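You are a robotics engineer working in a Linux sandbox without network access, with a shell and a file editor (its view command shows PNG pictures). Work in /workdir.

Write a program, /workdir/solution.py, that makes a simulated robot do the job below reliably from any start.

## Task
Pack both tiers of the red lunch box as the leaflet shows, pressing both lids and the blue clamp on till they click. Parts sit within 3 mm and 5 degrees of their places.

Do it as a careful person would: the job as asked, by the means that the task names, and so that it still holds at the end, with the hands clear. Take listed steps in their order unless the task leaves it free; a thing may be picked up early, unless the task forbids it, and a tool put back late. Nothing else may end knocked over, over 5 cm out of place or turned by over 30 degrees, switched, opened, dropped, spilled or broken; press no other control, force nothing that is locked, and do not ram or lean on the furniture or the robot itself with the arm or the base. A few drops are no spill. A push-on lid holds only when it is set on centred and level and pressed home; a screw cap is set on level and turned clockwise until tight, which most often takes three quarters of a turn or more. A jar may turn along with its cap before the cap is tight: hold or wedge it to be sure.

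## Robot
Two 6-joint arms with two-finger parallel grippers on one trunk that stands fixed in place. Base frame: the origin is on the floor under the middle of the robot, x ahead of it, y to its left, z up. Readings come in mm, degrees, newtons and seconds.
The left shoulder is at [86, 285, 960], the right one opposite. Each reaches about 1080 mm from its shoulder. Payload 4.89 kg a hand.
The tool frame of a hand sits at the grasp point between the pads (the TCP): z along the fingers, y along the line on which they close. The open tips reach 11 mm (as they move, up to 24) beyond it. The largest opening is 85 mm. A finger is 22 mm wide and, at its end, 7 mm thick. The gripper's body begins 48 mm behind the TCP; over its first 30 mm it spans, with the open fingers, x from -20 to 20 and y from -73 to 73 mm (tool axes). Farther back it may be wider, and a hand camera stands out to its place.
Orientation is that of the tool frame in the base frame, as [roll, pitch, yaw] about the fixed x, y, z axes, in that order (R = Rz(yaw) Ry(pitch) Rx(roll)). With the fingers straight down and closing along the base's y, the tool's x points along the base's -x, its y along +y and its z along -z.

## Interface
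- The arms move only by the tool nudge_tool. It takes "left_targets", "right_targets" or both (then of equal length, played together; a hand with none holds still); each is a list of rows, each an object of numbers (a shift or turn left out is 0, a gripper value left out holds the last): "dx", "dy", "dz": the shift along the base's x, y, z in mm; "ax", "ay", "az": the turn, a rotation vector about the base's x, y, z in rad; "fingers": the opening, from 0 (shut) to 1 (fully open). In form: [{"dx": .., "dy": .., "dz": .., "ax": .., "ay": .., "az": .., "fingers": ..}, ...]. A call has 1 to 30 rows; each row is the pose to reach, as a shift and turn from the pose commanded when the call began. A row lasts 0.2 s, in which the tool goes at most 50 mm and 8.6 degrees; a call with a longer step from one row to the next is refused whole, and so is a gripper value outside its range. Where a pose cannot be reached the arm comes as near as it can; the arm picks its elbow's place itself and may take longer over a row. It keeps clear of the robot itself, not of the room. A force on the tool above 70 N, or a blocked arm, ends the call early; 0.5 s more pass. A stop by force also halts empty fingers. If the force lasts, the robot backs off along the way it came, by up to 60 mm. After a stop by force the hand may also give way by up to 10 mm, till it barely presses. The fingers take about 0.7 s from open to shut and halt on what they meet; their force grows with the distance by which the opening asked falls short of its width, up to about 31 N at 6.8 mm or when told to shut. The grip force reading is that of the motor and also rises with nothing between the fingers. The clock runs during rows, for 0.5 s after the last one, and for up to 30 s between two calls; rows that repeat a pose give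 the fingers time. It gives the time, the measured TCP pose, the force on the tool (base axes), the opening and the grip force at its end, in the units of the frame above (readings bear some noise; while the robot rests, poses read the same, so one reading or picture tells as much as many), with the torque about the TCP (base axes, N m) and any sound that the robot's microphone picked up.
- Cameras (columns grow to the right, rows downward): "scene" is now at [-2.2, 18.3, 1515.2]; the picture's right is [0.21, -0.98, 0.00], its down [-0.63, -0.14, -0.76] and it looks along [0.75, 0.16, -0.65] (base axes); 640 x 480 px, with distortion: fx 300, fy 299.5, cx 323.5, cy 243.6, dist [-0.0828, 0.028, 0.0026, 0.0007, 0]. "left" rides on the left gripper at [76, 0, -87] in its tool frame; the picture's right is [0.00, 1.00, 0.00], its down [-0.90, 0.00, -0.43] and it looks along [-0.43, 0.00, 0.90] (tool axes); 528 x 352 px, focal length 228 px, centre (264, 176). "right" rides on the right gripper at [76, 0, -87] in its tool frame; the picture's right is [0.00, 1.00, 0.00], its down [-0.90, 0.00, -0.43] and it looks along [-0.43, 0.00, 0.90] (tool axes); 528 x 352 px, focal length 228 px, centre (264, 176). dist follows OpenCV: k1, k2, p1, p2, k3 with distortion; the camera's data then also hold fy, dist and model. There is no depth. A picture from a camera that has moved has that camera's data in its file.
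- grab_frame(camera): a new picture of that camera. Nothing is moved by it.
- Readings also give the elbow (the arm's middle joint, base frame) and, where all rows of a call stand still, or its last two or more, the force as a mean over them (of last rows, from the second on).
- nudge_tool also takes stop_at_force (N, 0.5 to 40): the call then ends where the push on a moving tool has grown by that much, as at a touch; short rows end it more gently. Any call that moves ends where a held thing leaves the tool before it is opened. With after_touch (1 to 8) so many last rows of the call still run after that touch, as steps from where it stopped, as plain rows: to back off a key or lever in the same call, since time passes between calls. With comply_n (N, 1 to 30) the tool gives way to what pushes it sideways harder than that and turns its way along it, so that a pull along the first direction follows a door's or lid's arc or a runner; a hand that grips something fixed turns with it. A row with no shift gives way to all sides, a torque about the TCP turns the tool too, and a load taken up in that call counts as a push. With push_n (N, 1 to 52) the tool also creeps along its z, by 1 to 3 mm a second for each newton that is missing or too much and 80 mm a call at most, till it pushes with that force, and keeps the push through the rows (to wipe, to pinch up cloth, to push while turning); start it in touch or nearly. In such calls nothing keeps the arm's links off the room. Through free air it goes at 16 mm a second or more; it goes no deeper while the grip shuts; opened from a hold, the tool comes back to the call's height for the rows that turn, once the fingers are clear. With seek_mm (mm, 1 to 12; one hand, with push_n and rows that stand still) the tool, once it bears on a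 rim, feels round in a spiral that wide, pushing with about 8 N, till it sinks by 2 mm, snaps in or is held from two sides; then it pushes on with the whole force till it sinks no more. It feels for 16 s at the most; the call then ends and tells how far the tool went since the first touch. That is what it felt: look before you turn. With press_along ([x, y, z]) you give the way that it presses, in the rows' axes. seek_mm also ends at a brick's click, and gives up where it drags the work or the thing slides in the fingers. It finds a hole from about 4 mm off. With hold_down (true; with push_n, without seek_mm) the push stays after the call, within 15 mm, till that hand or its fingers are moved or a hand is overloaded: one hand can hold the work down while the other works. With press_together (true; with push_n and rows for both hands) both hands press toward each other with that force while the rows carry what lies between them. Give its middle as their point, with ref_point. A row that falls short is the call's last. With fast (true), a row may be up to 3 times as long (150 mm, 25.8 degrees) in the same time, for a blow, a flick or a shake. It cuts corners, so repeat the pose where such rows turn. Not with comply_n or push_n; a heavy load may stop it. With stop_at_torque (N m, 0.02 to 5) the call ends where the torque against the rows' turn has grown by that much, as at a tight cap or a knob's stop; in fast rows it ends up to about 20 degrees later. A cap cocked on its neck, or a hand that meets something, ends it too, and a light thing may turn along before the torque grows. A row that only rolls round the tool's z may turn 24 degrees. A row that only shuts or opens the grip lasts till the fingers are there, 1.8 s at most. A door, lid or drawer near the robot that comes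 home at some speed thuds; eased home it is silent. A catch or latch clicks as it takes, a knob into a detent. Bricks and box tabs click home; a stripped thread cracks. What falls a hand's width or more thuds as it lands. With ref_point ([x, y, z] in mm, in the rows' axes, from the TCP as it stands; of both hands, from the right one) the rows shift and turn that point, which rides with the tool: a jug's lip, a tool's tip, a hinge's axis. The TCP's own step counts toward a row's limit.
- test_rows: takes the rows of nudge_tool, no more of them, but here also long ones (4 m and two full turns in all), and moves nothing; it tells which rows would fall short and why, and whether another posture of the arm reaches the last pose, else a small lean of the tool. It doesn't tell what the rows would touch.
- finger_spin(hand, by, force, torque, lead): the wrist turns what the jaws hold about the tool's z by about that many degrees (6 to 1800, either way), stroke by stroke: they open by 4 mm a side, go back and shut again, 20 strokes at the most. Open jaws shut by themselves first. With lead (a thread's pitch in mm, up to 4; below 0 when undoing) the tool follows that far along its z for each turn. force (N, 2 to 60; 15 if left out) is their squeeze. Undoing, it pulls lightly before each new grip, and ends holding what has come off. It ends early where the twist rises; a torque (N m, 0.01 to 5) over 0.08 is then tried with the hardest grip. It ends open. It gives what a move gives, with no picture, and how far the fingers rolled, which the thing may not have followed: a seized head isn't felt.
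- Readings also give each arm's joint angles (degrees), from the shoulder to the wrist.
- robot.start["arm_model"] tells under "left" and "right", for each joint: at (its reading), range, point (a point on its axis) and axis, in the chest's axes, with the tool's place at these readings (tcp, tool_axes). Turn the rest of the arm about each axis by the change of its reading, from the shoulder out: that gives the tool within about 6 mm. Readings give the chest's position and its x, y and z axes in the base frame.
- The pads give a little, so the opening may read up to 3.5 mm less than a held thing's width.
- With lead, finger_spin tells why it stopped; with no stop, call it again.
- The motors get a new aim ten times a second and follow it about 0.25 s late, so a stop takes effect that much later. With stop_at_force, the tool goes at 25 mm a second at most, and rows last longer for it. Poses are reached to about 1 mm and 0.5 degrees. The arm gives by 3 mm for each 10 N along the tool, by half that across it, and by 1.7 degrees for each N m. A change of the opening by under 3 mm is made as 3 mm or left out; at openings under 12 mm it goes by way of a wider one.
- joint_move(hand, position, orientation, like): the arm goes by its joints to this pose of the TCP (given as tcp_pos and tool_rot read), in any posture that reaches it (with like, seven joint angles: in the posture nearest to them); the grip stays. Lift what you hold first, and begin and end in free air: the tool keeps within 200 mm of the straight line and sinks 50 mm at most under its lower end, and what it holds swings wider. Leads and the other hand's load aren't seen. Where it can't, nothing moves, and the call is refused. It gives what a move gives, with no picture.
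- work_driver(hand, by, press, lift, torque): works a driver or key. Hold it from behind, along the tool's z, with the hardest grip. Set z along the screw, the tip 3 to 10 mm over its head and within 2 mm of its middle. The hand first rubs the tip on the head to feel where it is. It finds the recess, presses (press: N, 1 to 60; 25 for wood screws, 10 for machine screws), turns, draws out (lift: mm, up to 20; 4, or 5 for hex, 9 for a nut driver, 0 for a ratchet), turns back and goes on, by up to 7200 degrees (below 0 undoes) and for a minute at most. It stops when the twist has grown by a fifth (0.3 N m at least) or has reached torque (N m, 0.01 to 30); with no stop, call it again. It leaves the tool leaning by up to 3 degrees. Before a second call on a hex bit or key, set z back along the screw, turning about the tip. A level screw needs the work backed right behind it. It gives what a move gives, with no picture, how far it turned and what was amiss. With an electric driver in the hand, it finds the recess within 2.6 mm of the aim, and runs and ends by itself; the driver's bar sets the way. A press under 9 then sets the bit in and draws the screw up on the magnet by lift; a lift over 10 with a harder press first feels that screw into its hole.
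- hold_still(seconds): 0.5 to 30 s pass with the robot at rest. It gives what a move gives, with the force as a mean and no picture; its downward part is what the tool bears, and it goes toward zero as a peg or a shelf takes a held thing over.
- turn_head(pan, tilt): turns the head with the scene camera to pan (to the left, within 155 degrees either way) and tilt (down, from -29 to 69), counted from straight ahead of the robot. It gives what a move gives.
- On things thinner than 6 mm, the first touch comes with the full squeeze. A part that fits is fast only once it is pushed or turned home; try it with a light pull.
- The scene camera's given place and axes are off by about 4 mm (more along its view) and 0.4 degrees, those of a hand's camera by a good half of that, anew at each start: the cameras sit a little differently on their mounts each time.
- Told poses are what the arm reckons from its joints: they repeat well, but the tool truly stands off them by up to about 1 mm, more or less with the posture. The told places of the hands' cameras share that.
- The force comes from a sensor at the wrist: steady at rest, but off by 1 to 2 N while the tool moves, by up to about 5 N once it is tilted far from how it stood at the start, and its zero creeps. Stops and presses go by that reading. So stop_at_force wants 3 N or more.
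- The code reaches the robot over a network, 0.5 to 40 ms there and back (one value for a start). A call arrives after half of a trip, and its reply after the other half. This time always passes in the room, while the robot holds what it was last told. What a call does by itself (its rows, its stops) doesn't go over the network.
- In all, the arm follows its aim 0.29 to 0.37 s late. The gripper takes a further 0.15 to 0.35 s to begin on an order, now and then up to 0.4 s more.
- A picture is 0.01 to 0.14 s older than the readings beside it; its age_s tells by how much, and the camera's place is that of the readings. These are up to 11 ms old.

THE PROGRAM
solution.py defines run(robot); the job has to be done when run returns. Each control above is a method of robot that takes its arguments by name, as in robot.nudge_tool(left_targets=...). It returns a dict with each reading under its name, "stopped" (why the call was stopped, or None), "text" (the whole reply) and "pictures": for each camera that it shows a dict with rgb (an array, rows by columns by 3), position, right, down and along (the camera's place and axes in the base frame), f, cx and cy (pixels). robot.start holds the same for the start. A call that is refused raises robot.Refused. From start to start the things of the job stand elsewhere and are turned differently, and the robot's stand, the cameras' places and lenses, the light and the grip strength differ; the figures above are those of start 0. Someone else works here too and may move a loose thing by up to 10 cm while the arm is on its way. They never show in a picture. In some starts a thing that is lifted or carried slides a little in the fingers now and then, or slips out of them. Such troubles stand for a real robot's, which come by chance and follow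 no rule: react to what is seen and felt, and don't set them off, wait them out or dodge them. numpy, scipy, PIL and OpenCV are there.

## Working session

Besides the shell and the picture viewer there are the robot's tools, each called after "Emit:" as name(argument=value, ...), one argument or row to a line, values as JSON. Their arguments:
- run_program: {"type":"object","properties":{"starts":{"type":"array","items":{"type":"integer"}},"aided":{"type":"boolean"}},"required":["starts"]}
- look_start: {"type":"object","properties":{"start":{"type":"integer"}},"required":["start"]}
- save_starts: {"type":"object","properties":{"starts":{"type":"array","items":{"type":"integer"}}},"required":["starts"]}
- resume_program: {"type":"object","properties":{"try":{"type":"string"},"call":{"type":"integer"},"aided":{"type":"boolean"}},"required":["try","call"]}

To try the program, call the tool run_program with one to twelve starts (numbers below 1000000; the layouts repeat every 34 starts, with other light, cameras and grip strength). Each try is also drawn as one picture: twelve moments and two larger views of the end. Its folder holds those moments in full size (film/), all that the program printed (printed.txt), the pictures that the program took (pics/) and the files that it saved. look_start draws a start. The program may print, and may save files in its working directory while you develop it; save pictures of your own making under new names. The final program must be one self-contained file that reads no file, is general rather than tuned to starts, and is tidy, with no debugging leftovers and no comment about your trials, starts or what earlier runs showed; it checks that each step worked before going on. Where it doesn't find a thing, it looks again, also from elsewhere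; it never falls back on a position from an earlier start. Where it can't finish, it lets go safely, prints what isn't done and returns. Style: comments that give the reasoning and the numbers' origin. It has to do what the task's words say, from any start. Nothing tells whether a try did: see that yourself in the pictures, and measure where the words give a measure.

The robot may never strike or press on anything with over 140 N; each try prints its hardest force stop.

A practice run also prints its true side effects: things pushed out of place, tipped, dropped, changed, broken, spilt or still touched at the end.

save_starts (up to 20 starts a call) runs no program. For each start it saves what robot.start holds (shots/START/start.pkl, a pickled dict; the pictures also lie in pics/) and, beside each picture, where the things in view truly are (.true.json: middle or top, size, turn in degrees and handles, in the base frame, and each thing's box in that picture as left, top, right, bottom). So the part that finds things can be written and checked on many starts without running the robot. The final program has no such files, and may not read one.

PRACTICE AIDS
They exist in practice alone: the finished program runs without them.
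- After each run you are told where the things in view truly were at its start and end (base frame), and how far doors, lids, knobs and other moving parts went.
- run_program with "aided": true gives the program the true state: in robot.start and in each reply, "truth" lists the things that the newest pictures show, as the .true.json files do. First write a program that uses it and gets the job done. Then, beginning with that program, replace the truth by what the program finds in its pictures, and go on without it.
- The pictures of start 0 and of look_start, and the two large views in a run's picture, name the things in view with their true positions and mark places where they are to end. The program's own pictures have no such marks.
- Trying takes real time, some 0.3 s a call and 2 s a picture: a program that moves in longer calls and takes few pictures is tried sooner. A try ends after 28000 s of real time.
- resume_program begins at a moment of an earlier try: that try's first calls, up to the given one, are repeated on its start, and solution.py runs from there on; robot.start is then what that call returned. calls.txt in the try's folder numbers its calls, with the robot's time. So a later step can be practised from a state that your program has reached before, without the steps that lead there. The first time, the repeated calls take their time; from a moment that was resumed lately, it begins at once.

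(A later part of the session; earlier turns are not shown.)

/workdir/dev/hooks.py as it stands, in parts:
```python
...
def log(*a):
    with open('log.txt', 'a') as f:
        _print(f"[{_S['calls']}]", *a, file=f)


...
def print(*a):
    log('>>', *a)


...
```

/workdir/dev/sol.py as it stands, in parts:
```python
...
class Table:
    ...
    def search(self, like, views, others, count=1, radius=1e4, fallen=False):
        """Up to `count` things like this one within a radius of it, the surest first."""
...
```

View /workdir/tmp/a.png

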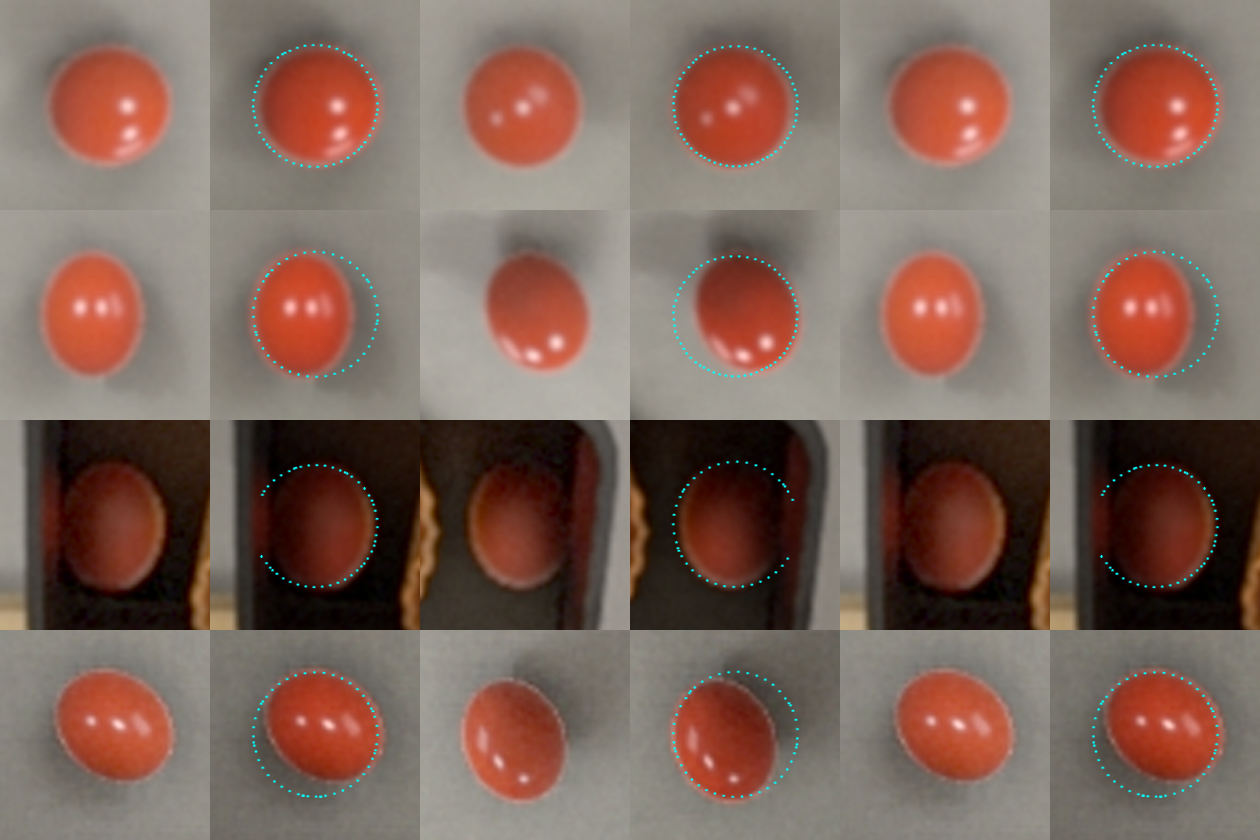

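```bash
cd /workdir; cat src/c_vision.py
```

```text
# -------------------------------------------------------------------- vision

class Camera:
    """What is learned about one hand camera during the job."""

    # How far the told mount may be off: turn (degrees), shift (mm), zoom (%).
    DOUBT = np.array([0.3, 0.3, 0.3, 2.5, 2.5, 4, 0.3])

    def __init__(self, picture, tool):
        axes = np.array([picture[key] for key in ('right', 'down', 'along')], float).T
        self.mount = inverse(tool) @ pose(picture['position'], axes)
        self.size = np.array(picture['rgb'].shape[1::-1])
        self.focal, self.centre = picture['f'], np.array([picture['cx'], picture['cy']]) - 0.5
        self.error = np.zeros(7)
        self.balance = np.ones(3, np.float32)


class View:
    """One picture, with the fingers masked out.  The camera's place is worked out from
    the tool's, so that what it measures shares the small errors of its own arm."""

    def __init__(self, rgb, camera, tool, opening):
        self.rgb, self.camera, self.tool = rgb, camera, tool
        self.size, self.centre = camera.size, camera.centre
        self.maps = {}
        self.update()
        self.free = self.finger_mask(opening)

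    def update(self):
        """Takes over the camera's present calibration."""
        told, error = self.tool @ self.camera.mount, self.camera.error
        self.axes = turn(error[:3]) @ told[:3, :3].T
        self.eye = moved(told, error[3:6])
        self.focal = self.camera.focal * (1 + error[6] / 100)

    def project(self, points):
        local = (points - self.eye) @ self.axes.T
        return local[..., :2] / np.maximum(local[..., 2:], 1) * self.focal + self.centre

    def paint(self, canvas, points, value):
        if ((points - self.eye) @ self.axes[2]).max() > 1:
            pixels = np.clip(self.project(points), -3e4, 3e4).round().astype(np.int32)
            cv2.fillConvexPoly(canvas, cv2.convexHull(pixels), value)

    def finger_mask(self, opening):
        fingers = np.zeros(self.size[::-1], np.uint8)
        for x0, x1, y0, y1, z0, z1 in hand_blocks(opening)[:7]:
            for side in (-1, 1):
                self.paint(fingers, moved(self.tool, block((x0, x1), (side * y0, side * y1), (z0, z1))), 1)
        # The border also covers the mount's error of a few mm.
        free = 1 - cv2.dilate(fingers, np.ones((11, 11)))
        free[:2] = free[-2:] = free[:, :2] = free[:, -2:] = 0
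        return free

    def ignoring(self, thing):
        """A copy in which a part in the hand is masked out too."""
        cover, other = np.zeros_like(self.free), copy.copy(self)
        for points in thing.shape.outline:
            self.paint(cover, moved(thing.pose, points), 1)
        other.free = self.free * (1 - cv2.dilate(cover, disc(15)))
        self.level = other.level        # a white part must not pass for the table
        return other

    def read(self, image, pixels):
        """The image's values at these pixels, 0 outside it."""
        flat = pixels.reshape(-1, 2).astype(np.float32)
        padded = np.vstack([flat, np.zeros((-len(flat) % 512 or 512, 2), np.float32)])
        values = cv2.remap(image, padded.reshape(-1, 512, 2), None, cv2.INTER_LINEAR)
        return values.reshape(len(padded), -1)[:len(flat)].reshape(pixels.shape[:-1] + image.shape[2:])

    def greys(self):
        """Places and colours of the roughly neutral pixels where the table may be."""
        pixels = self.project(block(np.arange(580, 1000, 5), np.arange(-560, 680, 5), [TABLE]))
        pixels = pixels[self.read(self.free, pixels) > 0]
        colours = self.read(self.rgb, pixels).astype(float)
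        grey = (np.ptp(colours, axis=1) < 0.22 * colours.max(1)) & (colours.mean(1) > 60)
        return pixels[grey], colours[grey]

    def level(self):
        """The table's brightness, as a smooth function over the picture: the exposure
        changes from picture to picture, and the lamps light the table unevenly."""
        def terms(pixels):
            u, v = np.moveaxis((pixels - self.centre) / self.centre, -1, 0)
            return np.stack([np.ones_like(u), u, v, u * u, u * v, v * v], -1)

        pixels, colours = self.greys()
        usual = 125.0
        known, brightness = terms(pixels), np.log(colours.mean(1) / usual)
        model = np.r_[np.median(np.r_[brightness, np.zeros(40)]), np.zeros(5)]
        for scale in (0.2, 0.1, 0.1, 0.07):
            weighted = known.T / (1 + ((brightness - known @ model) / scale) ** 2) ** 2
            model = np.linalg.solve(weighted @ known + 12 * np.eye(6), weighted @ brightness)
        everywhere = terms(np.indices(self.size).T) @ model
        return usual * np.exp(np.clip(everywhere, -0.45, 0.4)).astype(np.float32)[..., None]

    def balanced(self):
        return self.rgb / (self.camera.balance * self.level)

    def contrast(self):
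        """Brightness, red-green and yellow-blue.  Brightness counts less, since
        shadows have edges too; the root evens out dark and bright regions."""
        r, g, b = np.sqrt(self.balanced() + 0.1).transpose(2, 0, 1) * 260
        return np.dstack([(r + g + b) / 4.5, r - g, (r + g) / 2 - b])

    def colour(self, name):
        """How much each pixel looks like this colour, 0 to 255."""
        if name not in self.maps:
            self.maps[name] = (255 * cv2.GaussianBlur(self.classify(name).astype(np.float32), (0, 0), 0.8)
                               ).astype(np.uint8)
        return self.maps[name]

    def classify(self, name):
        smooth = cv2.GaussianBlur(self.balanced(), (0, 0), 0.7)
        hue, saturation, value = cv2.split(cv2.cvtColor(smooth, cv2.COLOR_RGB2HSV))
        hue = (hue + 60) % 360 - 60

        def within(colour):
            return np.logical_and.reduce([(low <= channel) & (channel <= high) for channel, (low, high)
                                          in zip((hue, saturation, value), COLOURS[colour])])

        def closed(mask, size):
            return cv2.morphologyEx(mask.astype(np.uint8), cv2.MORPH_CLOSE, disc(size))

        if name in COLOURS:
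            return within(name)
        if name == 'rice':
            return closed(within('white') | within('black'), 5)
        if name == 'salad':
            return closed(within('green'), 21)
        # Toast has the board's colour, but a redder crust with pale seeds on it.
        blue = smooth[..., 2]
        seeds = within('wood') & (blue - cv2.morphologyEx(blue, cv2.MORPH_OPEN, disc(7)) > 0.09)
        crust = (26 < hue) & (hue < 33.8) & (saturation > 0.47) & (saturation < 0.75) & (value > 0.8)
        crust = closed(seeds | crust, 7)
        return crust if name == 'crust' else np.maximum(crust, within('wood'))


def disc(size):
    return cv2.getStructuringElement(cv2.MORPH_ELLIPSE, (size, size))


def hidden(points, eye, things):
    """Which of the points some thing hides from the eye."""
    result = np.zeros(len(points), bool)
    if not len(points):
        return result
    points = points + 3 * unit(eye - points)     # what a thing rests on does not hide it
    middle = points.mean(0)
    spread = np.linalg.norm(points - middle, axis=1).max()
    for thing in things:
        along = np.clip((thing.middle - eye) @ (middle - eye) / length(middle - eye) ** 2, 0, 1)
        if length(eye + along * (middle - eye) - thing.middle) > thing.shape.radius + spread:
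            continue
        local = inverse(thing.pose)
        planes = np.vstack(thing.shape.planes)
        starts = np.cumsum([0] + [len(p) for p in thing.shape.planes[:-1]])
        # The solids are shrunk a little so that they do not hide their own surface.
        at_eye = planes[:, :3] @ moved(local, eye) + planes[:, 3] + 0.4
        at_point = moved(local, points) @ planes[:, :3].T + planes[:, 3] + 0.4
        slope = at_eye - at_point
        crossing = at_eye / np.where(np.abs(slope) < 1e-9, 1e-9, slope)
        enter = np.maximum.reduceat(np.where(slope >= 0, crossing, 0), starts, axis=1)
        leave = np.minimum.reduceat(np.where(slope < 0, crossing, 1), starts, axis=1)
        result |= (enter < leave).any(1)
    return result


def seen_edges(thing, view, others):
    """The thing's edge samples that show in the view: places, pixels, the edges'
    normals in the picture (outward on the outline), spacing, and which are outline."""
    edges, axes = thing.shape.edges, thing.pose[:3, :3]
    sight = unit(moved(inverse(thing.pose), view.eye) - edges[:, :3])
    facing = np.stack([(sight * edges[:, k:k + 3]).sum(1) for k in (6, 9)])
    outline = facing[0] * facing[1] < 0
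    keep = outline | ((facing.min(0) > 0.15) & (edges[:, 12] > 0))
    edges, outline = edges[keep], outline[keep]
    points = moved(thing.pose, edges[:, :3])
    pixels = view.project(points)
    keep = view.read(view.free, pixels) > 0
    keep[keep] = ~hidden(points[keep], view.eye, others + [thing] * (len(thing.shape.planes) > 1))
    edges, outline, points, pixels = edges[keep], outline[keep], points[keep], pixels[keep]
    along = view.project(points + edges[:, 3:6] @ axes.T) - pixels
    normals = unit(along)[:, ::-1] * (1, -1)
    outward = view.project(points + (edges[:, 6:9] + edges[:, 9:12]) @ axes.T) - pixels
    normals *= np.where((normals * outward).sum(1) < 0, -1, 1)[:, None]
    return points, pixels, normals, np.linalg.norm(along, axis=1), outline


def match_edges(view, colour, pixels, normals, outline, reach):
    """For each sample, how far along its normal the picture's edge is, and how clear."""
    step = 0.5 if reach < 4 else 1.0
    offsets = np.arange(-reach - 1, reach + 1.01, step)
    across = pixels[:, None] + offsets[:, None] * normals[:, None]
    aside = (normals[:, ::-1] * (1, -1))[:, None]
    profile = view.read(view.contrast, np.stack([across - aside, across, across + aside])).mean(0)
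    strength = np.linalg.norm(profile[:, 2:] - profile[:, :-2], axis=2) / (2 * step)
    if reach > 2:
        # From afar, the right edge is the one where the thing's colour ends.
        mask = view.read(view.colour(colour), across) / 255
        strength = np.minimum(strength, 15 + strength / 4)
        strength += 50 * np.maximum(mask[:, :-2] - mask[:, 2:], 0) * outline[:, None] / (2 * step)
    offsets = offsets[1:-1]
    peak = (strength[:, 1:-1] >= strength[:, :-2]) & (strength[:, 1:-1] >= strength[:, 2:])
    best = np.argmax((strength * np.exp(-(offsets / reach) ** 2))[:, 1:-1] * peak, axis=1)
    rows = np.arange(len(pixels))
    before, at, after = (strength[rows, best + k] for k in range(3))
    found = peak[rows, best]
    refined = offsets[best + 1] + found * step * (before - after) / np.minimum(2 * (before - 2 * at + after), -1e-6)
    return refined, found * np.clip((at - 2) / 8, 0, 1)


def leeway(shift, twist, axes=np.eye(3)):
    """Information matrix of a pose that may be off by so many mm and degrees along
    and about the axes."""
    matrix = np.zeros((6, 6))
    for k, doubt in ((0, shift), (3, twist)):
        matrix[k:k + 3, k:k + 3] = axes @ np.diag(np.ones(3) / np.square(doubt)) @ axes.T
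    return matrix


LOOSE = leeway(20, 20)
RESTING = leeway((30, 30, 0.03), (0.02, 0.02, 30))


def fit(things, views, priors, others=(), reaches=(7, 5, 3, 2, 1.5), camera=None):
    """Moves the things until their edges lie on those in the views, searching ever
    more narrowly (reaches, in pixels).  Each prior holds a thing near where it was.
    If the views' camera is given, its errors are found along with the poses."""
    starts = [thing.pose for thing in things]
    size = 6 * len(things) + 7
    lens = np.arange(size - 7, size)
    for reach in reaches:
        information, pull, groups = np.zeros((size, size)), np.zeros(size), []
        for i, (thing, start, prior) in enumerate(zip(things, starts, priors)):
            own = np.arange(6 * i, 6 * i + 6)
            information[np.ix_(own, own)] = prior + LOOSE
            pull[own] = prior @ np.r_[start[:3, 3] - thing.middle, turn_vector(start[:3, :3] @ thing.pose[:3, :3].T)]
            rest = [other for other in (*others, *things) if other is not thing]
            for view in views:
                points, pixels, normals, spacing, outline = seen_edges(thing, view, rest)
                if len(points) < 6:
                    continue
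                miss, clear = match_edges(view, thing.shape.colour, pixels, normals, outline, reach)
                local = (points - view.eye) @ view.axes.T
                gain = np.c_[normals, -(normals * local[:, :2]).sum(1) / local[:, 2]] * view.focal / local[:, 2:]
                world = gain @ view.axes
                slopes, columns = [world, np.radians(np.cross(points - thing.middle, world))], own
                if camera:
                    slopes += [np.radians(np.cross(local, gain)), -gain,
                               (normals * (pixels - view.centre)).sum(1, keepdims=True) / 100]
                    columns = np.r_[own, lens]
                groups.append((columns, np.hstack(slopes), miss, clear * np.minimum(spacing, 1.5)))
        information[lens, lens] = Camera.DOUBT ** -2.0
        pull[lens] = -camera.error * Camera.DOUBT ** -2.0 if camera else 0
        change = np.zeros(size)
        for scale in (reach / 2, reach / 3, reach / 4):
            matrix, vector = information.copy(), pull.copy()
            for columns, slopes, miss, weight in groups:
                robust = weight / (1 + ((miss - slopes @ change[columns]) / scale) ** 2) / max(scale, 1) ** 2
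                matrix[np.ix_(columns, columns)] += slopes.T @ (slopes * robust[:, None])
                vector[columns] += slopes.T @ (miss * robust)
            change = np.linalg.solve(matrix, vector)
        for i, thing in enumerate(things):
            step = change[6 * i:6 * i + 6]
            thing.pose = pose(thing.middle + step[:3], turn(step[3:]) @ thing.pose[:3, :3])
        if camera:
            camera.error = camera.error + change[lens]
            for view in views:
                view.update()


def seen_skin(thing, view, others, samples):
    """The skin samples' pixels, and which of them face the view and are not hidden."""
    points = moved(thing.pose, samples[:, :3])
    pixels = view.project(points)
    facing = (unit(view.eye - points) * (samples[:, 3:] @ thing.pose[:3, :3].T)).sum(1)
    keep = (facing > 0.3) & (view.read(view.free, pixels) > 0)
    keep[keep] = ~hidden(points[keep], view.eye, list(others) + [thing] * (len(thing.shape.planes) > 1))
    return pixels, keep


def in_view(thing, views, others):
    """Whether enough of the thing should show in one of the views to judge it by."""
    facing = [max((unit(view.eye - thing.middle) @ thing.pose[:3, :3] @ thing.shape.sparse[:, 3:].T > 0.3).sum(), 1)
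              for view in views]
    return any(length(view.eye - thing.middle) < 400
               and seen_skin(thing, view, others, thing.shape.sparse)[1].sum() > 0.5 * count
               for view, count in zip(views, facing))


def edge_support(thing, view, others):
    """For the thing's edge samples in the view: how well each is borne out (0 to 1),
    its length in pixels, and the level direction across it."""
    _, pixels, normals, spacing, outline = seen_edges(thing, view, list(others))
    if len(pixels) < 6:
        return np.empty((0, 4))
    miss, clear = match_edges(view, thing.shape.colour, pixels, normals, outline, 2)
    return np.c_[np.sqrt(clear) / (1 + (miss / 0.8) ** 2), spacing, unit(normals @ view.axes[:2, :2])]


def support(thing, views, others):
    """How well the views bear out the thing's pose, 0 to 1: the share of its edges
    that are there, times a factor for its colour."""
    edges, colours = np.vstack([edge_support(thing, view, others) for view in views]), [np.full(1, 0.5)]
    for view in views:
        pixels, seen = seen_skin(thing, view, others, thing.shape.sparse)
        colours.append(view.read(view.colour(thing.shape.colour), pixels[seen]) / 255)
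    share = edges[:, 0] @ edges[:, 1] / (edges[:, 1].sum() + 5)
    return share * min(1.0, 0.2 + 1.4 * np.concatenate(colours).mean())


def weakest_support(thing, views, others):
    """The share of its edges that are there, in the direction in which that is least: a box that
    is shifted along its length still fits on two sides.  The hand's shadow does not spoil this."""
    edges = np.vstack([edge_support(thing, view, others) for view in views])
    ways = thing.pose[:2, :2] if thing.tilt < 45 else np.eye(2)
    weights = edges[:, 1:2] * (edges[:, 2:] @ ways) ** 4
    return float(((edges[:, 0] @ weights + 10) / (weights.sum(0) + 20)).min())


def strewn(shape, poses, views, others):
    """For each pose of a roll or toast, how much its sesame stands out in the views against
    other spots on its top: about 1 where the pose is right, half that in a blurred picture,
    and up to 0.3 where it is wrong.  Where the top is not to be seen, it is taken as 0.33."""
    seeds, middle = SESAME[shape], poses[:, :3, 3].mean(0)
    spots = np.stack([np.c_[np.roll(seeds[:, 0], k * len(seeds) // 5), seeds[:, 1:]] for k in range(5)], 1)
    points = np.einsum('pij,skj->pski', poses[:, :3, :3], spots) + poses[:, None, None, :3, 3]
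    total, weight, usual = 0.033, 0.1, 0.17 if shape is ROLL else 0.11
    for view in views:
        scale, blue = view.focal / length(view.eye - middle), view.rgb[..., 2] + np.float32(1)
        bare = cv2.morphologyEx(blue, cv2.MORPH_CLOSE if shape is ROLL else cv2.MORPH_OPEN, disc(int(5 * scale) | 1))
        pixels, facing = view.project(points), poses[:, None, :3, 2] @ unit(view.eye - middle)
        specks = view.read(cv2.GaussianBlur(np.abs(blue - bare) / np.maximum(blue, bare), (0, 0), scale / 2), pixels)
        seen = (facing > 0.35) & (view.read(view.free, pixels[..., 0, :]) > 0)
        seen[seen] = ~hidden(points[seen][:, 0], view.eye, others)
        share = seen * (facing * scale) ** 2
        total += (share * (specks[..., 0] - specks[..., 1:].mean(-1))).mean(1) / usual
        weight += share.mean(1)
    return total / weight


def crowned(thing, views, others, tops):
    """How well each of these directions suits as a floret's top, -1 to 1: the stem is
    yellowish (red over blue by a fifth of the table's brightness) and the crown is not."""
    around, crown = unit(thing.shape.skin[:, :3]), 0
    points = thing.middle + 10 * around
    for view in views:
        facing, pixels = around @ unit(view.eye - thing.middle), view.project(points)
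        seen = (facing > 0.45) & (view.read(view.free, pixels) > 0) & ~hidden(points, view.eye, others)
        red, _, blue = view.read(view.balanced(), pixels).T
        crown = crown + np.clip((0.1 - red + blue) / 0.04, -1, 1) * seen * facing
    return np.clip(5 * tops @ around.T + 1, -1, 1) @ crown / (np.abs(crown).sum() + 1)
```

```bash
cd /workdir/runs; for d in 02[2-6]_* 031_*; do [ -f $d/log.txt ] && awk -v d=$d '/MOVE tomato/{m=$4; t=prev} /locate tomato/{prev=$0} /close w23.8/&&m{n=split(t,a," "); printf "%s %s %s %s |", d, m, a[n], $0; print ""; m=""}' $d/log.txt; done | sed 's/close w23.8//; s/_start/ /; s/  */ /g' | cut -c1-90 | paste - - | column -t -s$'\t'; cat ../dev/exp10.py | head -40
```

```text
def run(robot):
    def order(w, n=1):
        return robot.nudge_tool(right_targets=[dict(fingers=(w - 0.4) / 85)] * n)['right_width']
    out = []
    for B in (22.5, 51.3):
        for n in (1, 11):
            for d in (3, 3.3, 3.7, 4, 4.5, 5, 6, 7, 8, 10, 13, 16):
                s = []
                for k in range(6):
                    a = order(B + d, 4); b = order(B, n)
                    s.append(f'{a - B - d:+.1f}/{b - B:+.1f}')
                out.append(f'{B} n{n} +{d}: ' + ' '.join(s))
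    open('out.txt', 'w').write('\n'.join(out))bash: column: command not found
```

```bash
cd /workdir/runs; for d in 02[2-6]_* 031_*; do [ -f $d/log.txt ] && awk -v d=$d '/MOVE tomato/{m=$4; t=prev} /locate tomato/{prev=$0} /close w23.8/&&m{n=split(t,a," "); printf "%s %s %s %s |", d, m, a[n], $0; print ""; m=""}' $d/log.txt; done | sed 's/close w23.8//; s/_start/ /; s/  */ /g' | cut -c1-70 | paste - - ; cat 030*/out.txt | head -24
```

```text
024 36 left 0/0 [994] True 22.8/1.4 22.8/1.4 |	024 36 right 0/0 [1031] True 22.4/0.9 22.8/0.2 22.4/1.3 |
024 36 left 0/0 [1063] True 22.4/1.5 22.4/1.1 |	024 39 left 0/0 [1000] True 22.4/1.4 22.4/1.2 |
024 39 left 0/0 [1032] True 22.7/0.4 22.7/0.9 |	024 39 left 0/0 [1065] True 22.4/1.0 22.4/1.1 |
024 39 left 0/0 [1104] True 22.4/1.7 22.7/0.1 22.4/1.5 |	024 39 left 0/0 [1143] True 22.4/1.6 22.7/0.6 22.4/1.4 |
024 39 left 0/0 [1182] True 22.1/1.7 22.4/0.1 22.1/1.6 |	024 39 left 0/0 [1215] True 22.4/0.6 22.4/0.8 |
024 39 left 0/0 [1254] True 22.4/0.5 22.4/0.3 22.4/0.8 |	024 39 left 0/0 [1287] True 22.4/1.0 22.4/0.8 |
024 39 left 0/0 [1320] True 22.4/1.0 22.4/0.8 |	024 39 left 0/0 [1353] True 22.4/0.8 22.4/1.1 |
024 39 left 0/0 [1392] True 22.4/1.9 22.7/0.4 22.4/1.3 |	024 39 left 0/0 [1425] True 22.7/0.7 22.7/0.9 |
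026 68 left 0/0 [942] True 22.4/1.0 22.4/1.0 |	026 68 left 0/0 [974] True 22.9/0.6 22.9/0.8 |
026 69 left 0/0 [1078] True 22.7/1.2 22.7/1.7 |	026 69 right 0/77 [1112] True 23.2/2.5 23.2/2.2 |
026 72 left 0/0 [1115] True 23.2/0.5 23.2/1.1 |	026 72 right 0/0 [1149] True 22.9/2.0 22.9/1.8 |
026 73 left 0/0 [829] True 22.3/1.1 22.3/0.8 |	026 73 left 0/0 [867] True 22.3/0.4 22.8/0.3 22.3/1.0 |
026 74 right 0/0 [943] True 22.8/1.5 22.8/1.1 |	026 74 left 0/0 [972] True 22.8/0.5 22.8/0.7 |
026 74 right 0/0 [1005] True 23.3/1.6 23.3/1.7 |	026 84 left 0/0 [764] True 22.8/1.4 22.8/1.3 |
026 84 right 0/0 [797] True 22.8/1.5 22.8/1.4 |	031 102 left 0/0 [1005] True 23.1/0.7 23.1/0.6 |
031 102 left 0/0 [1040] True 22.8/1.5 22.8/1.2 |	031 103 left 0/0 [836] True 22.7/0.8 22.7/1.1 |
031 103 right 0/77 [904] False 25.9/0.1 21.9/0.0 21.9/0.0 21.9/0.0 21.	031 103 right 0/77 [953] False 26.7/0.1 21.6/0.1 21.6/0.0 21.6/0.1 21.
031 103 right 0/77 [985] True 21.9/1.3 22.4/0.5 22.4/0.4 21.9/1.5 |	031 103 left 0/77 [1043] True 21.9/1.3 22.4/0.4 22.4/0.4 21.9/1.4 |
031 103 left 0/77 [1074] True 21.9/0.9 21.9/0.9 |	031 103 left 0/77 [1103] True 22.4/0.9 22.4/0.7 |
031 103 left 0/77 [1146] True 21.9/1.0 22.4/0.4 22.7/0.1 21.9/1.1 |	031 103 left 0/77 [1181] True 21.9/1.1 22.4/0.1 21.9/1.3 |
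031 103 left 0/77 [1224] True 21.9/1.0 22.4/0.1 22.4/0.0 21.9/0.9 |	031 104 left 0/0 [896] True 22.4/1.3 22.4/0.6 22.4/0.3 22.4/0.7 |
031 104 right 0/0 [932] True 22.7/1.3 22.7/0.8 |	031 106 left 0/0 [1067] True 23.1/1.1 23.1/0.9 |
031 106 right 0/0 [1104] True 23.1/1.5 23.1/0.9 |	031 107 left 13/0 [848] True 23.2/1.2 23.2/1.4 |
031 107 left 0/0 [878] True 22.8/1.7 22.8/1.8 |	031 107 left 0/0 [919] True 22.3/1.7 22.8/0.5 22.3/1.6 |
031 109 left 0/0 [921] True 22.8/1.7 22.8/1.4 |	031 109 right 0/140 [955] True 22.8/0.9 22.8/1.2 |
031 109 left 0/140 [984] True 22.4/1.6 22.4/1.5 |	031 110 left 0/0 [997] True 22.8/1.8 22.8/2.0 |
031 110 right 0/0 [1033] True 22.8/1.7 22.8/1.7 |	031 118 left 0/0 [875] True 22.4/0.8 22.7/0.6 22.4/1.2 |
031 118 right 0/0 [911] True 22.7/1.3 22.7/1.5 |	
22.5 n1 +3: +0.1/-0.1 +0.1/-0.1 +0.1/-0.1 +0.1/-0.1 +0.1/-0.1 +0.1/-0.1
22.5 n1 +3.3: -0.2/-0.1 -0.2/-0.1 -0.2/-0.1 -0.2/-0.1 -0.2/-0.1 -0.2/-0.1
22.5 n1 +3.7: -0.6/-0.1 -0.6/-0.1 -0.6/-0.1 -0.6/-0.1 -0.6/-0.1 -0.6/-0.1
22.5 n1 +4: -0.1/-0.1 -0.1/-0.1 -0.1/-0.1 -0.1/-0.1 -0.1/-0.1 -0.1/-0.1
22.5 n1 +4.5: -0.6/-0.1 -0.6/-0.1 -0.6/-0.1 -0.6/-0.1 -0.6/-0.1 -0.6/-0.1
22.5 n1 +5: +0.0/-0.1 +0.0/-0.1 +0.0/-0.1 +0.0/-0.1 +0.0/-0.1 +0.0/-0.1
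22.5 n1 +6: +0.0/-0.1 +0.0/-0.1 +0.0/-0.1 +0.0/-0.1 +0.0/-0.1 +0.0/-0.1
22.5 n1 +7: +0.1/-0.1 +0.1/-0.1 +0.1/-0.1 +0.1/-0.1 +0.1/-0.1 +0.1/-0.1
22.5 n1 +8: -0.1/-0.1 -0.1/-0.1 -0.1/-0.1 -0.1/-0.1 -0.1/-0.1 -0.1/-0.1
22.5 n1 +10: -0.2/-0.1 -0.2/-0.1 -0.2/-0.1 -0.2/-0.1 -0.2/-0.1 -0.2/-0.1
22.5 n1 +13: +0.0/-0.1 +0.0/-0.1 +0.0/-0.1 +0.0/-0.1 +0.0/-0.1 +0.0/-0.1
22.5 n1 +16: -0.1/-0.1 -0.1/-0.1 -0.1/-0.1 -0.1/-0.1 -0.1/-0.1 -0.1/-0.1
22.5 n11 +3: +0.1/-0.1 +0.1/-0.1 +0.1/-0.1 +0.1/-0.1 +0.1/-0.1 +0.1/-0.1
22.5 n11 +3.3: -0.2/-0.1 -0.2/-0.1 -0.2/-0.1 -0.2/-0.1 -0.2/-0.1 -0.2/-0.1
22.5 n11 +3.7: -0.6/-0.1 -0.6/-0.1 -0.6/-0.1 -0.6/-0.1 -0.6/-0.1 -0.6/-0.1
22.5 n11 +4: -0.1/-0.1 -0.1/-0.1 -0.1/-0.1 -0.1/-0.1 -0.1/-0.1 -0.1/-0.1
22.5 n11 +4.5: -0.6/-0.1 -0.6/-0.1 -0.6/-0.1 -0.6/-0.1 -0.6/-0.1 -0.6/-0.1
22.5 n11 +5: +0.0/-0.1 +0.0/-0.1 +0.0/-0.1 +0.0/-0.1 +0.0/-0.1 +0.0/-0.1
22.5 n11 +6: +0.0/-0.1 +0.0/-0.1 +0.0/-0.1 +0.0/-0.1 +0.0/-0.1 +0.0/-0.1
22.5 n11 +7: +0.1/-0.1 +0.1/-0.1 +0.1/-0.1 +0.1/-0.1 +0.1/-0.1 +0.1/-0.1
22.5 n11 +8: -0.1/-0.1 -0.1/-0.1 -0.1/-0.1 -0.1/-0.1 -0.1/-0.1 -0.1/-0.1
22.5 n11 +10: -0.2/-0.1 -0.2/-0.1 -0.2/-0.1 -0.2/-0.1 -0.2/-0.1 -0.2/-0.1
22.5 n11 +13: +0.0/-0.1 +0.0/-0.1 +0.0/-0.1 +0.0/-0.1 +0.0/-0.1 +0.0/-0.1
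22.5 n11 +16: -0.1/-0.1 -0.1/-0.1 -0.1/-0.1 -0.1/-0.1 -0.1/-0.1 -0.1/-0.1
```

```bash
cd /workdir/dev; cat > st_close.py <<'EOF'
import glob,re,collections,sys,numpy as np
D=collections.defaultdict(list)
for pat in sys.argv[1:]:
  for f in sorted(glob.glob(f'/workdir/runs/{pat}*/log.txt')):
    name=None
    for l in open(f):
        m=re.search(r'MOVE (.*) (left|right)',l)
        if m: name=m[1]
        m=re.search(r'close w([\d.]+) (True|False) \S+ (.*)',l)
        if m and m[3].strip():
            s=[tuple(map(float,x.split('/'))) for x in m[3].split()]
            D[name,m[1]].append((len(s),s[0][0],s[0][1],s[-1][0],s[-1][1],m[2]=='True',f.split('/')[-2][:3]+f.split('/')[-2][9:]))
for k,v in sorted(D.items()):
    a=np.array([x[:6] for x in v],float)
    print(k,len(v),'tries',np.bincount(a[:,0].astype(int))[1:],'fail',int((a[:,5]==0).sum()),'open1',np.percentile(a[:,1],(0,50,100)),'F1',np.percentile(a[:,2],(0,10,50,90,100)).round(1),'Fend max',a[:,4].max(),v[a[:,4].argmax()][6])
EOF
python st_close.py 026 031
```

```text
('broccoli', '23.8') 59 tries [59] fail 0 open1 [21.3 22.  22.4] F1 [ 6.2  7.   8.9 12.3 15. ] Fend max 15.0 031106
('omelette slice', '40.3') 41 tries [41] fail 0 open1 [35.4 37.7 38.4] F1 [0.8 0.9 1.2 1.7 3.1] Fend max 3.1 031102
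('rice roll', '32.4') 2 tries [2] fail 0 open1 [28.9  29.65 30.4 ] F1 [1.  1.1 1.6 2.  2.1] Fend max 2.1 031106
('rice roll', '52.0') 72 tries [70  1  0  0  1] fail 1 open1 [47.2 49.1 49.7] F1 [0.1 0.9 1.2 1.6 1.9] Fend max 1.9 031102
('salad cup', '45.0') 18 tries [18] fail 0 open1 [44.4 44.9 45.2] F1 [ 5.2 16.7 17.8 18.8 20.2] Fend max 20.2 031106
('sausage', '17.6') 2 tries [2] fail 0 open1 [17.6  17.65 17.7 ] F1 [14.1 14.3 15.2 16.2 16.4] Fend max 16.4 031110
('sausage', '44.0') 37 tries [37] fail 0 open1 [41.9 42.4 42.9] F1 [ 6.   6.8  8.  10.1 11.2] Fend max 11.2 031106
('stew cup', '45.0') 17 tries [17] fail 0 open1 [44.4 44.9 45.3] F1 [ 5.7 16.4 17.6 18.7 20.7] Fend max 20.7 031110
('toast finger', '22.8') 3 tries [0 0 0 0 3] fail 2 open1 [21.1 21.6 22.1] F1 [0.  0.  0.1 0.1 0.1] Fend max 0.7 02669
('toast finger', '23.9') 1 tries [1] fail 0 open1 [22.4 22.4 22.4] F1 [2.1 2.1 2.1 2.1 2.1] Fend max 2.1 031103
('toast finger', '52.0') 33 tries [33] fail 0 open1 [51.1 51.6 52. ] F1 [0.6 0.8 1.2 1.6 2. ] Fend max 2.0 02669
('toast finger', '52.7') 23 tries [19  4] fail 0 open1 [51.3 51.6 52.1] F1 [0.5 0.6 1.  1.4 1.6] Fend max 1.8 031109
('tomato', '23.8') 39 tries [28  4  5  0  0  2] fail 2 open1 [21.6 22.8 23.3] F1 [0.  0.3 0.9 1.7 2.2] Fend max 2.2 02669
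```

```bash
cd /workdir/dev; for s in 102 104 106 107 109 110 118; do python lg.py 031_start$s | grep -vE '^[0-9]+ \S+ +\S* ?[lr]> c[0-9]+ w[0-9]+( L[0-9>]+)?( T[0-9]>0)?\.*( P\+)?( ok)?( \(-?[01]\.[0-9]?,-?[01]\.[0-9]?,t[0-3]\))?$' | grep -v '^ stop' | cut -c1-200; done
```

```text
== 031_start102
123 rice  l> c6 w52 L20>20 OFF rice[37.2 0.3 -0. ]t0.6 (36.9,0.4,t0)
241 rice  r~ c15 w52 L3>10 T103>90
272 rice  l~ c13 w52 L48>50 T98>0 !left
311 rice  r~ c11 w52 L40>50 T90>0
427 toast l> c4 w53 L15>0 T15>0 ok (-0.4,-0.9,t0)
641 omele l~ c16 w40 T90>90
673 omele l~ c15 w40 T90>90
706 omele l~ c12 w40 L50>40 T90>0
775 sausa r~ c0 w44
844 sausa r~ c4 w44 L20>20
874 sausa l> c3 w44 ok (-0.1,0.1,t144)
1099 clamp l> c10 w50 L20>20.............. >>the clamp does not go in.
1289 clamp l> c2 w8 P+ >>The lunch box is packed and closed.
END 2486.3 pics 200 real 1063 cpu 119
== 031_start104
147 rice  l> c1 w52 !left ok (-0.3,0.4,t0)
193 rice  r> c4 w52 L10>10 !left ok (0.7,-0.5,t0)
235 toast l> c2 w53 ok (2.5,-0.1,t0)
279 toast r> c5 w53 OFF toas[ 2.4 -0.3 0. ]t2.1 (1.7,0.1,t0)
313 toast l> c13 w53 stop 36.0 above; F [ 0.5 0.8 -1.5] T [ 84.2 -67.8 -20.4] >>the toast finger met something on its way down.
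356 toast l> c4 w53 ok (2.7,0.2,t0)
504 stew  r> c6 w45 L7>30 T30>0 ok (0.,0.1,t0)
642 sausa l~ c4 w44
672 sausa l> c3 w44 OFF saus[ 6.3 11. 0. ]t55.1 (0.1,0.1,t0) >>the sausage cannot be gripped. OFF saus[ 6.9 11.5 0. ]t58.9 (0.1,0.1,t0) >>the sausage cannot be gripped. OFF saus[ 6.7 11.6 0. ]t58.7 (0
800 brocc r~ c0 w24
871 tomat l> c10 w24 !left close w23.8 True 22.4/1.3 22.4/0.6 22.4/0.3 22.4/0.7 ok (0.5,1.1,t0)
990 clamp l> c6 w8 L20>20 P+ >>The lunch box is packed and closed.
END 1987.2 pics 197 real 871 cpu 163
== 031_start106
132 rice  r~ c8 w32 L3>20 T21>0
249 rice  r~ c16 w52 L11>10 T111>90
283 rice  l~ c14 w52 L54>50 T104>0
317 rice  l~ c16 w52 L10>10 T90>90
349 rice  l~ c11 w52 L40>50 T90>0
427 toast r> c3 w53 L18>0 T18>0 ok (-0.7,-0.,t0)
468 toast l~ c12 w53 L50>40 T90>0
504 toast l> c3 w53 OFF toas[-2.4 0.4 0. ]t0.0 (-3.6,1.,t0)
536 toast l> c7 w53 close w52.7 True 51.2/1.0 52.0/0.6 51.2/1.4 ok (-0.6,1.,t0)
689 stew  r> c2 w45 L20>10 T30>0 ok (-0.2,-0.,t0)
875 brocc r~ c0 w24
948 brocc r~ c5 w24 L10>10
983 brocc l~ c8 w24 L12>50 T62>0
1162 clamp l> c4 w8 L10>10 P+ >>The lunch box is packed and closed.
END 2339.1 pics 206 real 1014 cpu 192
== 031_start107
196 rice  r~ c16 w52 L10>10 T90>90
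227 rice  l~ c11 w52 L50>40 T90>0 !left
348 toast r~ c4 w53
380 toast l> c3 w53 close w52.7 True 52.0/1.2 51.6/0.5 52.0/1.0 ok (-0.6,0.2,t0)
501 salad l> c2 w45 L13>20 T33>0 ok (0.2,-1.,t0)
610 omele l> c7 w40 L10>10 !left ok (-0.2,0.6,t0)
648 sausa r~ c0 w44
837 tomat l> c9 w24 L13>0 T13>0 OFF toma[ 0.1 4.9 -0.1]t0.0 (0.7,5.,t0)
902 tomat l> c8 w24 close w23.8 True 22.3/1.7 22.8/0.5 22.3/1.6 ok (0.4,2.,t0)
979 clamp l> c3 w8 P+ >>The lunch box is packed and closed.
END 1989.3 pics 179 real 788 cpu 110
== 031_start109
145 rice  l> c2 w52 OFF rice[31.6 -0.2 0. ]t0.1 (28.6,-0.6,t0)
216 rice  l> c1 w52 !left ok (-0.3,-0.2,t0)
304 toast r> c2 w53 OFF toas[-2.5 0.3 0. ]t0.1 (-2.1,0.8,t0)
338 toast l> c4 w53 close w52.7 True 51.2/1.4 52.0/0.5 51.2/1.5 ok (-1.4,-0.4,t0)
387 toast r> c6 w53 close w52.7 True 51.6/1.7 52.0/0.6 51.6/1.8 ok (1.,1.,t0)
611 omele l~ c16 w40 T90>90
643 omele r~ c12 w40 L50>40 T90>0
754 sausa r> c10 w44 ok (-0.4,-0.9,t108)
838 brocc r~ c2 w24 L10>10
944 tomat r> c11 w24 L10>10 OFF toma[ 0.4 2.7 -0.1]t0.0 (1.,2.3,t140)
973 tomat l> c16 w24 ok (0.1,0.4,t140)
1041 clamp l> c8 w50 L10>10 >>the clamp does not sit in the hand as it should.
1059 clamp l> c2 w8 P+ >>The lunch box is packed and closed.
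END 2167.8 pics 187 real 905 cpu 143
== 031_start110
185 rice  l> c1 w52 OFF rice[-2.9 -0.2 -0. ]t0.5 (-3.4,-0.1,t0)
217 rice  l> c2 w52 OFF rice[-3.5 -0.6 -0. ]t0.1 (-3.4,-0.1,t0)
287 rice  l> c1 w52 !left stop 6.1 above; F [0.1 0.7 0.7] T [130. -4.6 19.8] >>the rice roll met something on its way down. stop 7.7 above; F [0. 0.9 0.7] T [160. -10.6 0. ]
413 toast l~ c12 w53 L50>40 T90>0
600 stew  l> c0 w45 OFF stew[-2.8 0.8 -0. ]t0.0 (-3.4,0.4,t0)
772 sausa r~ c10 w18 L4>30 T29>0
880 brocc r~ c29 w24 L60>30 T180>90
913 brocc l~ c6 w24 L32>30 T62>0
1090 clamp l> c10 w50 L20>20 >>the clamp does not sit in the hand as it should.
1108 clamp l> c2 w8 P+ >>The lunch box is packed and closed.
END 2216.3 pics 218 real 881 cpu 118
== 031_start118
150 rice  r> c3 w52 L16>10 T25>0 !left ok (-0.2,1.,t0)
196 rice  l~ c15 w52 L30>60 T90>0 !left
230 rice  l> c1 w52 !left ok (0.6,1.,t0)
277 toast l> c2 w53 ok (1.3,0.,t0) >>The toast finger is not where it was; looking for it.
455 salad r~ c8 w45 L18>50 T32>0
558 omele l> c4 w40 L14>10 T21>0 !left ok (-1.,0.6,t0)
600 omele l~ c17 w40 T90>90 !left
636 omele r> c18 w40 L40>50 T90>0 ok (-1.,-0.4,t180)
749 brocc r> c7 w24 ok (322.2,-299.,t87)
788 brocc r~ c6 w24 L32>30 T62>0
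858 tomat l> c6 w24 close w23.8 True 22.4/0.8 22.7/0.6 22.4/1.2 ok (1.2,0.,t0)
900 tomat r> c7 w24 ok (0.8,2.,t0)
936 red l l> c0 w26 !left >>the left arm was stopped in row 4 (left hand): the held thing left the tool
952 red l l> c0 w26 !left >>the left arm was stopped in row 3 (left hand): the held thing left the tool
1001 clamp l> c2 w8 P+ >>The lunch box is packed and closed.
END 2015.0 pics 186 real 843 cpu 126
```

View /workdir/runs/031_start104/film.png

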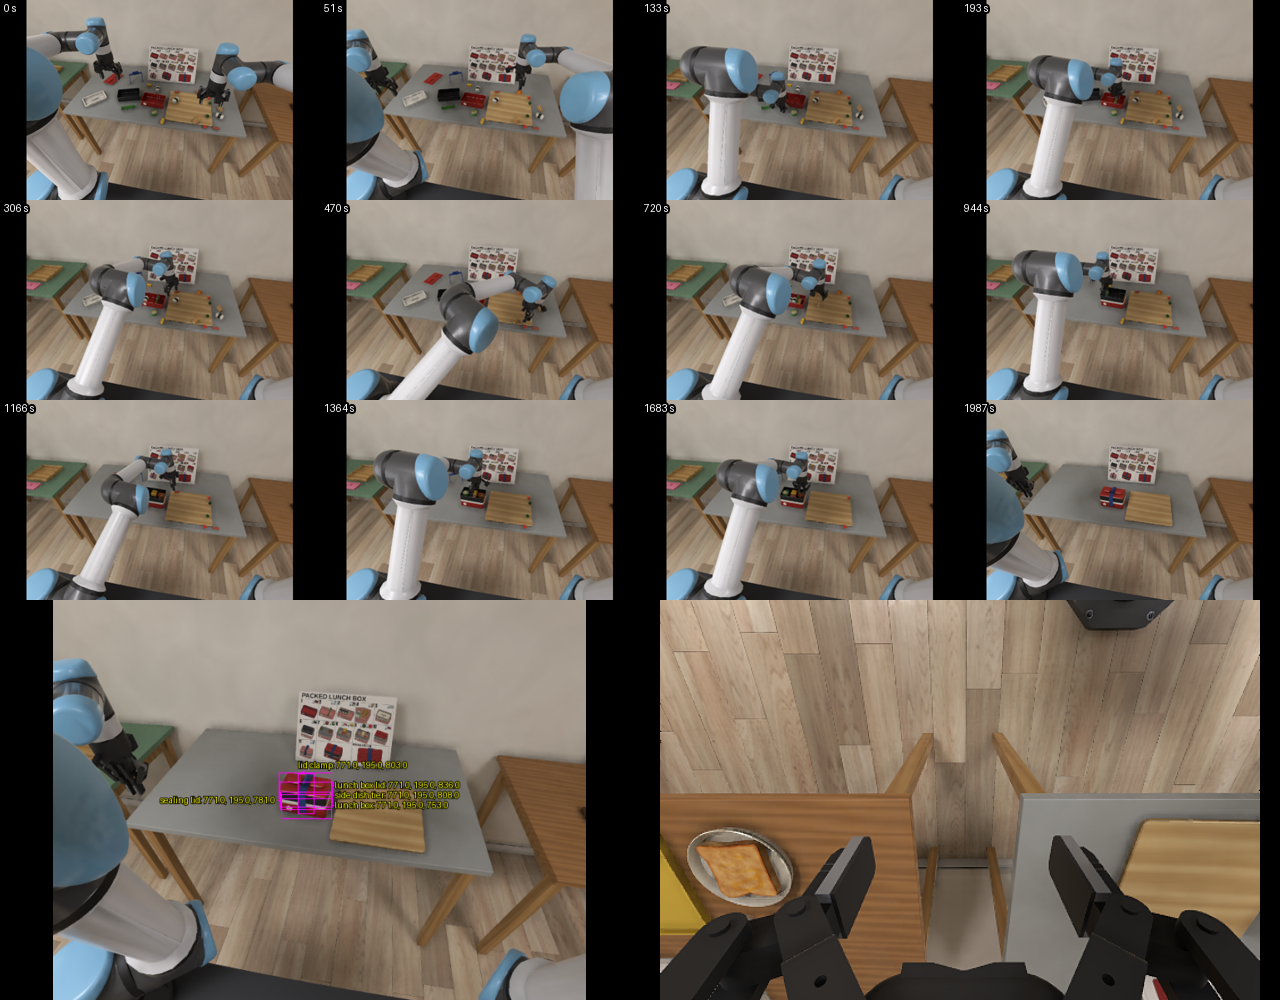

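```bash
cd /workdir/dev; python lg.py 031_start104 228 400 | grep -v follow | cut -c1-150;  python lg.py 031_start104 690 760 | grep -v follow | cut -c1-150
```

```text
== 031_start104
[228] locate rice roll r15 True at [773.1 187.8 749.4] s0.77 moved 0.9 err [0.1 0.8 0.4] yaw -0.3 tilt 0/0 ses 1.54
[228] check rice roll ok [-0.1 0.1 0. ] turn 0.4 TRUE [ 0.7 -0.5 -0. ] tilt 0
[235] locate toast finger r15 True at [ 630.3 -124.4 751.7] s0.56 moved 2.3 err [ 0.3 0.6 -0.3] yaw -0.1 tilt 0/0 ses 0.61
[235] MOVE toast finger left -> place c2.1 g1.4 w53 lean 0>0 tilt 0>0
[246] close w52.7 True 52.0/1.5 52.0/1.1
[257] let go at bottom 3.3 F [0. 0.3 2. ] opening 52.0>62.7
[269] locate toast finger r15 True at [769.4 149.9 743.7] s0.68 moved 1.9 err [-0.6 0.9 -0.3] yaw 0.3 tilt 0/0 ses 0.99
[269] check toast finger ok [1.8 0.1 0. ] turn 0.2 TRUE [ 2.5 -0.1 -0. ] tilt 0
[279] locate toast finger r15 True at [ 777.9 -301.7 739.7] s0.69 moved 0.3 err [-0.1 -1.7 -0.3] yaw -0.0 tilt 0/0 ses 0.92
[279] MOVE toast finger right -> place c4.7 g1.1 w53 lean 0>0 tilt 0>0
[290] close w52.7 True 51.5/1.5 51.5/1.3
[301] let go at bottom 3.7 F [-0.1 -0.2 -0.9] opening 51.5>60.7
[313] locate toast finger r15 True at [767.6 122.3 743.7] s0.51 moved 2.6 err [-0.4 -0.7 -0.3] yaw -1.8 tilt 0/0 ses 1.17
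[313] check toast finger OFF [ 2.4 -0.3 0. ] turn 2.1 TRUE [ 1.7 0.1 -0. ] tilt 0
[313] MOVE toast finger left -> place c12.9 g1.0 w53 lean 0>0 tilt 0>0
[325] close w52.7 True 51.5/1.0 51.5/0.9
[336] stop 36.0 above; F [ 0.5 0.8 -1.5] T [ 84.2 -67.8 -20.4]
[337] >> Trying again: the toast finger met something on its way down.
[345] let go at bottom 11.5 F [1.2 0.4 1. ] opening 51.5>68.7
[356] locate toast finger r15 True at [768.1 3.2 751.7] s0.65 moved 0.5 err [ 0.1 0.2 -0.3] yaw 0.2 tilt 0/0 ses 0.91
[356] MOVE toast finger left -> place c4.3 g1.1 w53 lean 0>0 tilt 0>0
[368] close w52.7 True 52.0/0.9 52.0/0.9
[378] let go at bottom 3.3 F [ 0.6 -0.2 1.1] opening 52.0>60.7
[388] locate toast finger r15 True at [767.6 122.3 743.7] s0.69 moved 1.7 err [-0.4 0.3 -0.3] yaw -0.0 tilt 0/0 ses 1.22
[388] check toast finger ok [ 2.4 -0.1 0. ] turn 0.3 TRUE [ 2.7 0.2 -0. ] tilt 0
[393] locate white lid r15 True at [730. 657.3 740.5] s0.93 moved 0.6 (no truth) 
[393] MOVE white lid left -> place c0.0 g0.0 w6 lean 0>0 tilt 0>0
[400] close w6.0 True 6.1/21.1 
== 031_start104
[694] let go at bottom 63.8 F [0.7 0.2 0.7] opening 42.4>60.0
[701] locate sausage r15 True at [749.2 188.3 802.5] s0.55 moved 12.4 err [10.2 -6.7 0.5] yaw -54.7 tilt 0/0 
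[701] check sausage OFF [ 6.3 11. 0. ] turn 55.1 TRUE [ 0.1 0.1 -0. ] tilt 0
[701] >> Trying again: the sausage cannot be gripped.
[707] locate sausage r15 True at [749.3 187.8 802.5] s0.53 moved 0.8 err [10.3 -7.2 0.5] yaw -58.6 tilt 0/0 
[707] check sausage OFF [ 6.9 11.5 0. ] turn 58.9 TRUE [ 0.1 0.1 -0. ] tilt 0
[707] >> Trying again: the sausage cannot be gripped.
[712] locate sausage r15 True at [749.6 188.1 802.5] s0.52 moved 0.3 err [10.6 -6.9 0.5] yaw -58.4 tilt 0/0 
[712] check sausage OFF [ 6.7 11.6 0. ] turn 58.7 TRUE [ 0.1 0.1 -0. ] tilt 0
[712] >> Trying again: the sausage cannot be gripped.
[717] locate sausage r15 True at [761.2 194.8 802.5] s0.62 moved 13.6 err [0.2 0.8 0.5] yaw 0.9 tilt 0/0 
[717] check sausage OFF [-1. 22.8 0. ] turn 0.8 TRUE [-0.9 22.1 -0. ] tilt 0
[717] >> Trying again: the sausage cannot be gripped.
[722] locate sausage r15 True at [761. 194.3 802.5] s0.65 moved 0.3 err [0. 0.3 0.5] yaw 1.3 tilt 0/0 
[722] check sausage OFF [-0.7 22.9 0. ] turn 1.1 TRUE [-0.9 22.1 -0. ] tilt 0
[722] >> Trying again: the sausage cannot be gripped.
[726] locate sausage r15 True at [761. 194.5 802.5] s0.56 moved 0.5 err [-0. 0.5 0.5] yaw 0.3 tilt 0/0 
[726] check sausage OFF [-1. 22.5 0. ] turn 0.1 TRUE [-0.9 22.1 -0. ] tilt 0
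[726] >> Trying again: the sausage cannot be gripped.
[730] locate sausage r15 True at [760.9 194.6 802.5] s0.55 moved 0.1 err [-0.1 0.6 0.5] yaw 0.3 tilt 0/0 
[730] check sausage OFF [-1. 22.5 0. ] turn 0.1 TRUE [-0.9 22.1 -0. ] tilt 0
[730] >> Trying again: the sausage cannot be gripped.
[734] locate sausage r15 True at [761. 194.9 802.5] s0.60 moved 0.2 err [-0. 0.9 0.5] yaw 0.2 tilt 0/0 
[734] check sausage OFF [-1.1 22.6 0. ] turn 0.2 TRUE [-0.9 22.1 -0. ] tilt 0
[734] >> Trying again: the sausage cannot be gripped.
[738] locate sausage r15 True at [760.9 194.4 802.5] s0.63 moved 0.4 err [-0.1 0.4 0.5] yaw 0.3 tilt 0/0 
[738] check sausage OFF [-0.7 22.4 0. ] turn 0.0 TRUE [-0.9 22.1 -0. ] tilt 0
[738] >> Trying again: the sausage cannot be gripped.
[742] locate sausage r15 True at [761. 194.6 802.5] s0.67 moved 0.2 err [0. 0.6 0.5] yaw 0.5 tilt 0/0 
[742] check sausage OFF [-1. 22.4 0. ] turn 0.2 TRUE [-0.9 22.1 -0. ] tilt 0
[742] >> Trying again: the sausage cannot be gripped.
[746] locate sausage r15 True at [761. 194.3 802.5] s0.63 moved 0.2 err [0. 0.3 0.5] yaw 0.3 tilt 0/0 
[746] check sausage OFF [-0.8 22.5 0. ] turn 0.0 TRUE [-0.9 22.1 -0. ] tilt 0
[746] >> Trying again: the sausage cannot be gripped.
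[750] locate sausage r15 True at [739.3 195.4 802.5] s0.64 moved 21.7 err [0.3 0.4 0.5] yaw -0.1 tilt 0/0 
[750] check sausage ok [-0.1 0.8 0. ] turn 0.5 TRUE [ 0.1 0.1 -0. ] tilt 0
[758] locate broccoli r15 True at [ 679.4 -200.6 754.1] s0.72 moved 2.0 (no truth) 
[758] MOVE broccoli left -> place c6.7 g0.0 w24 lean 0>0 tilt 0>0
```

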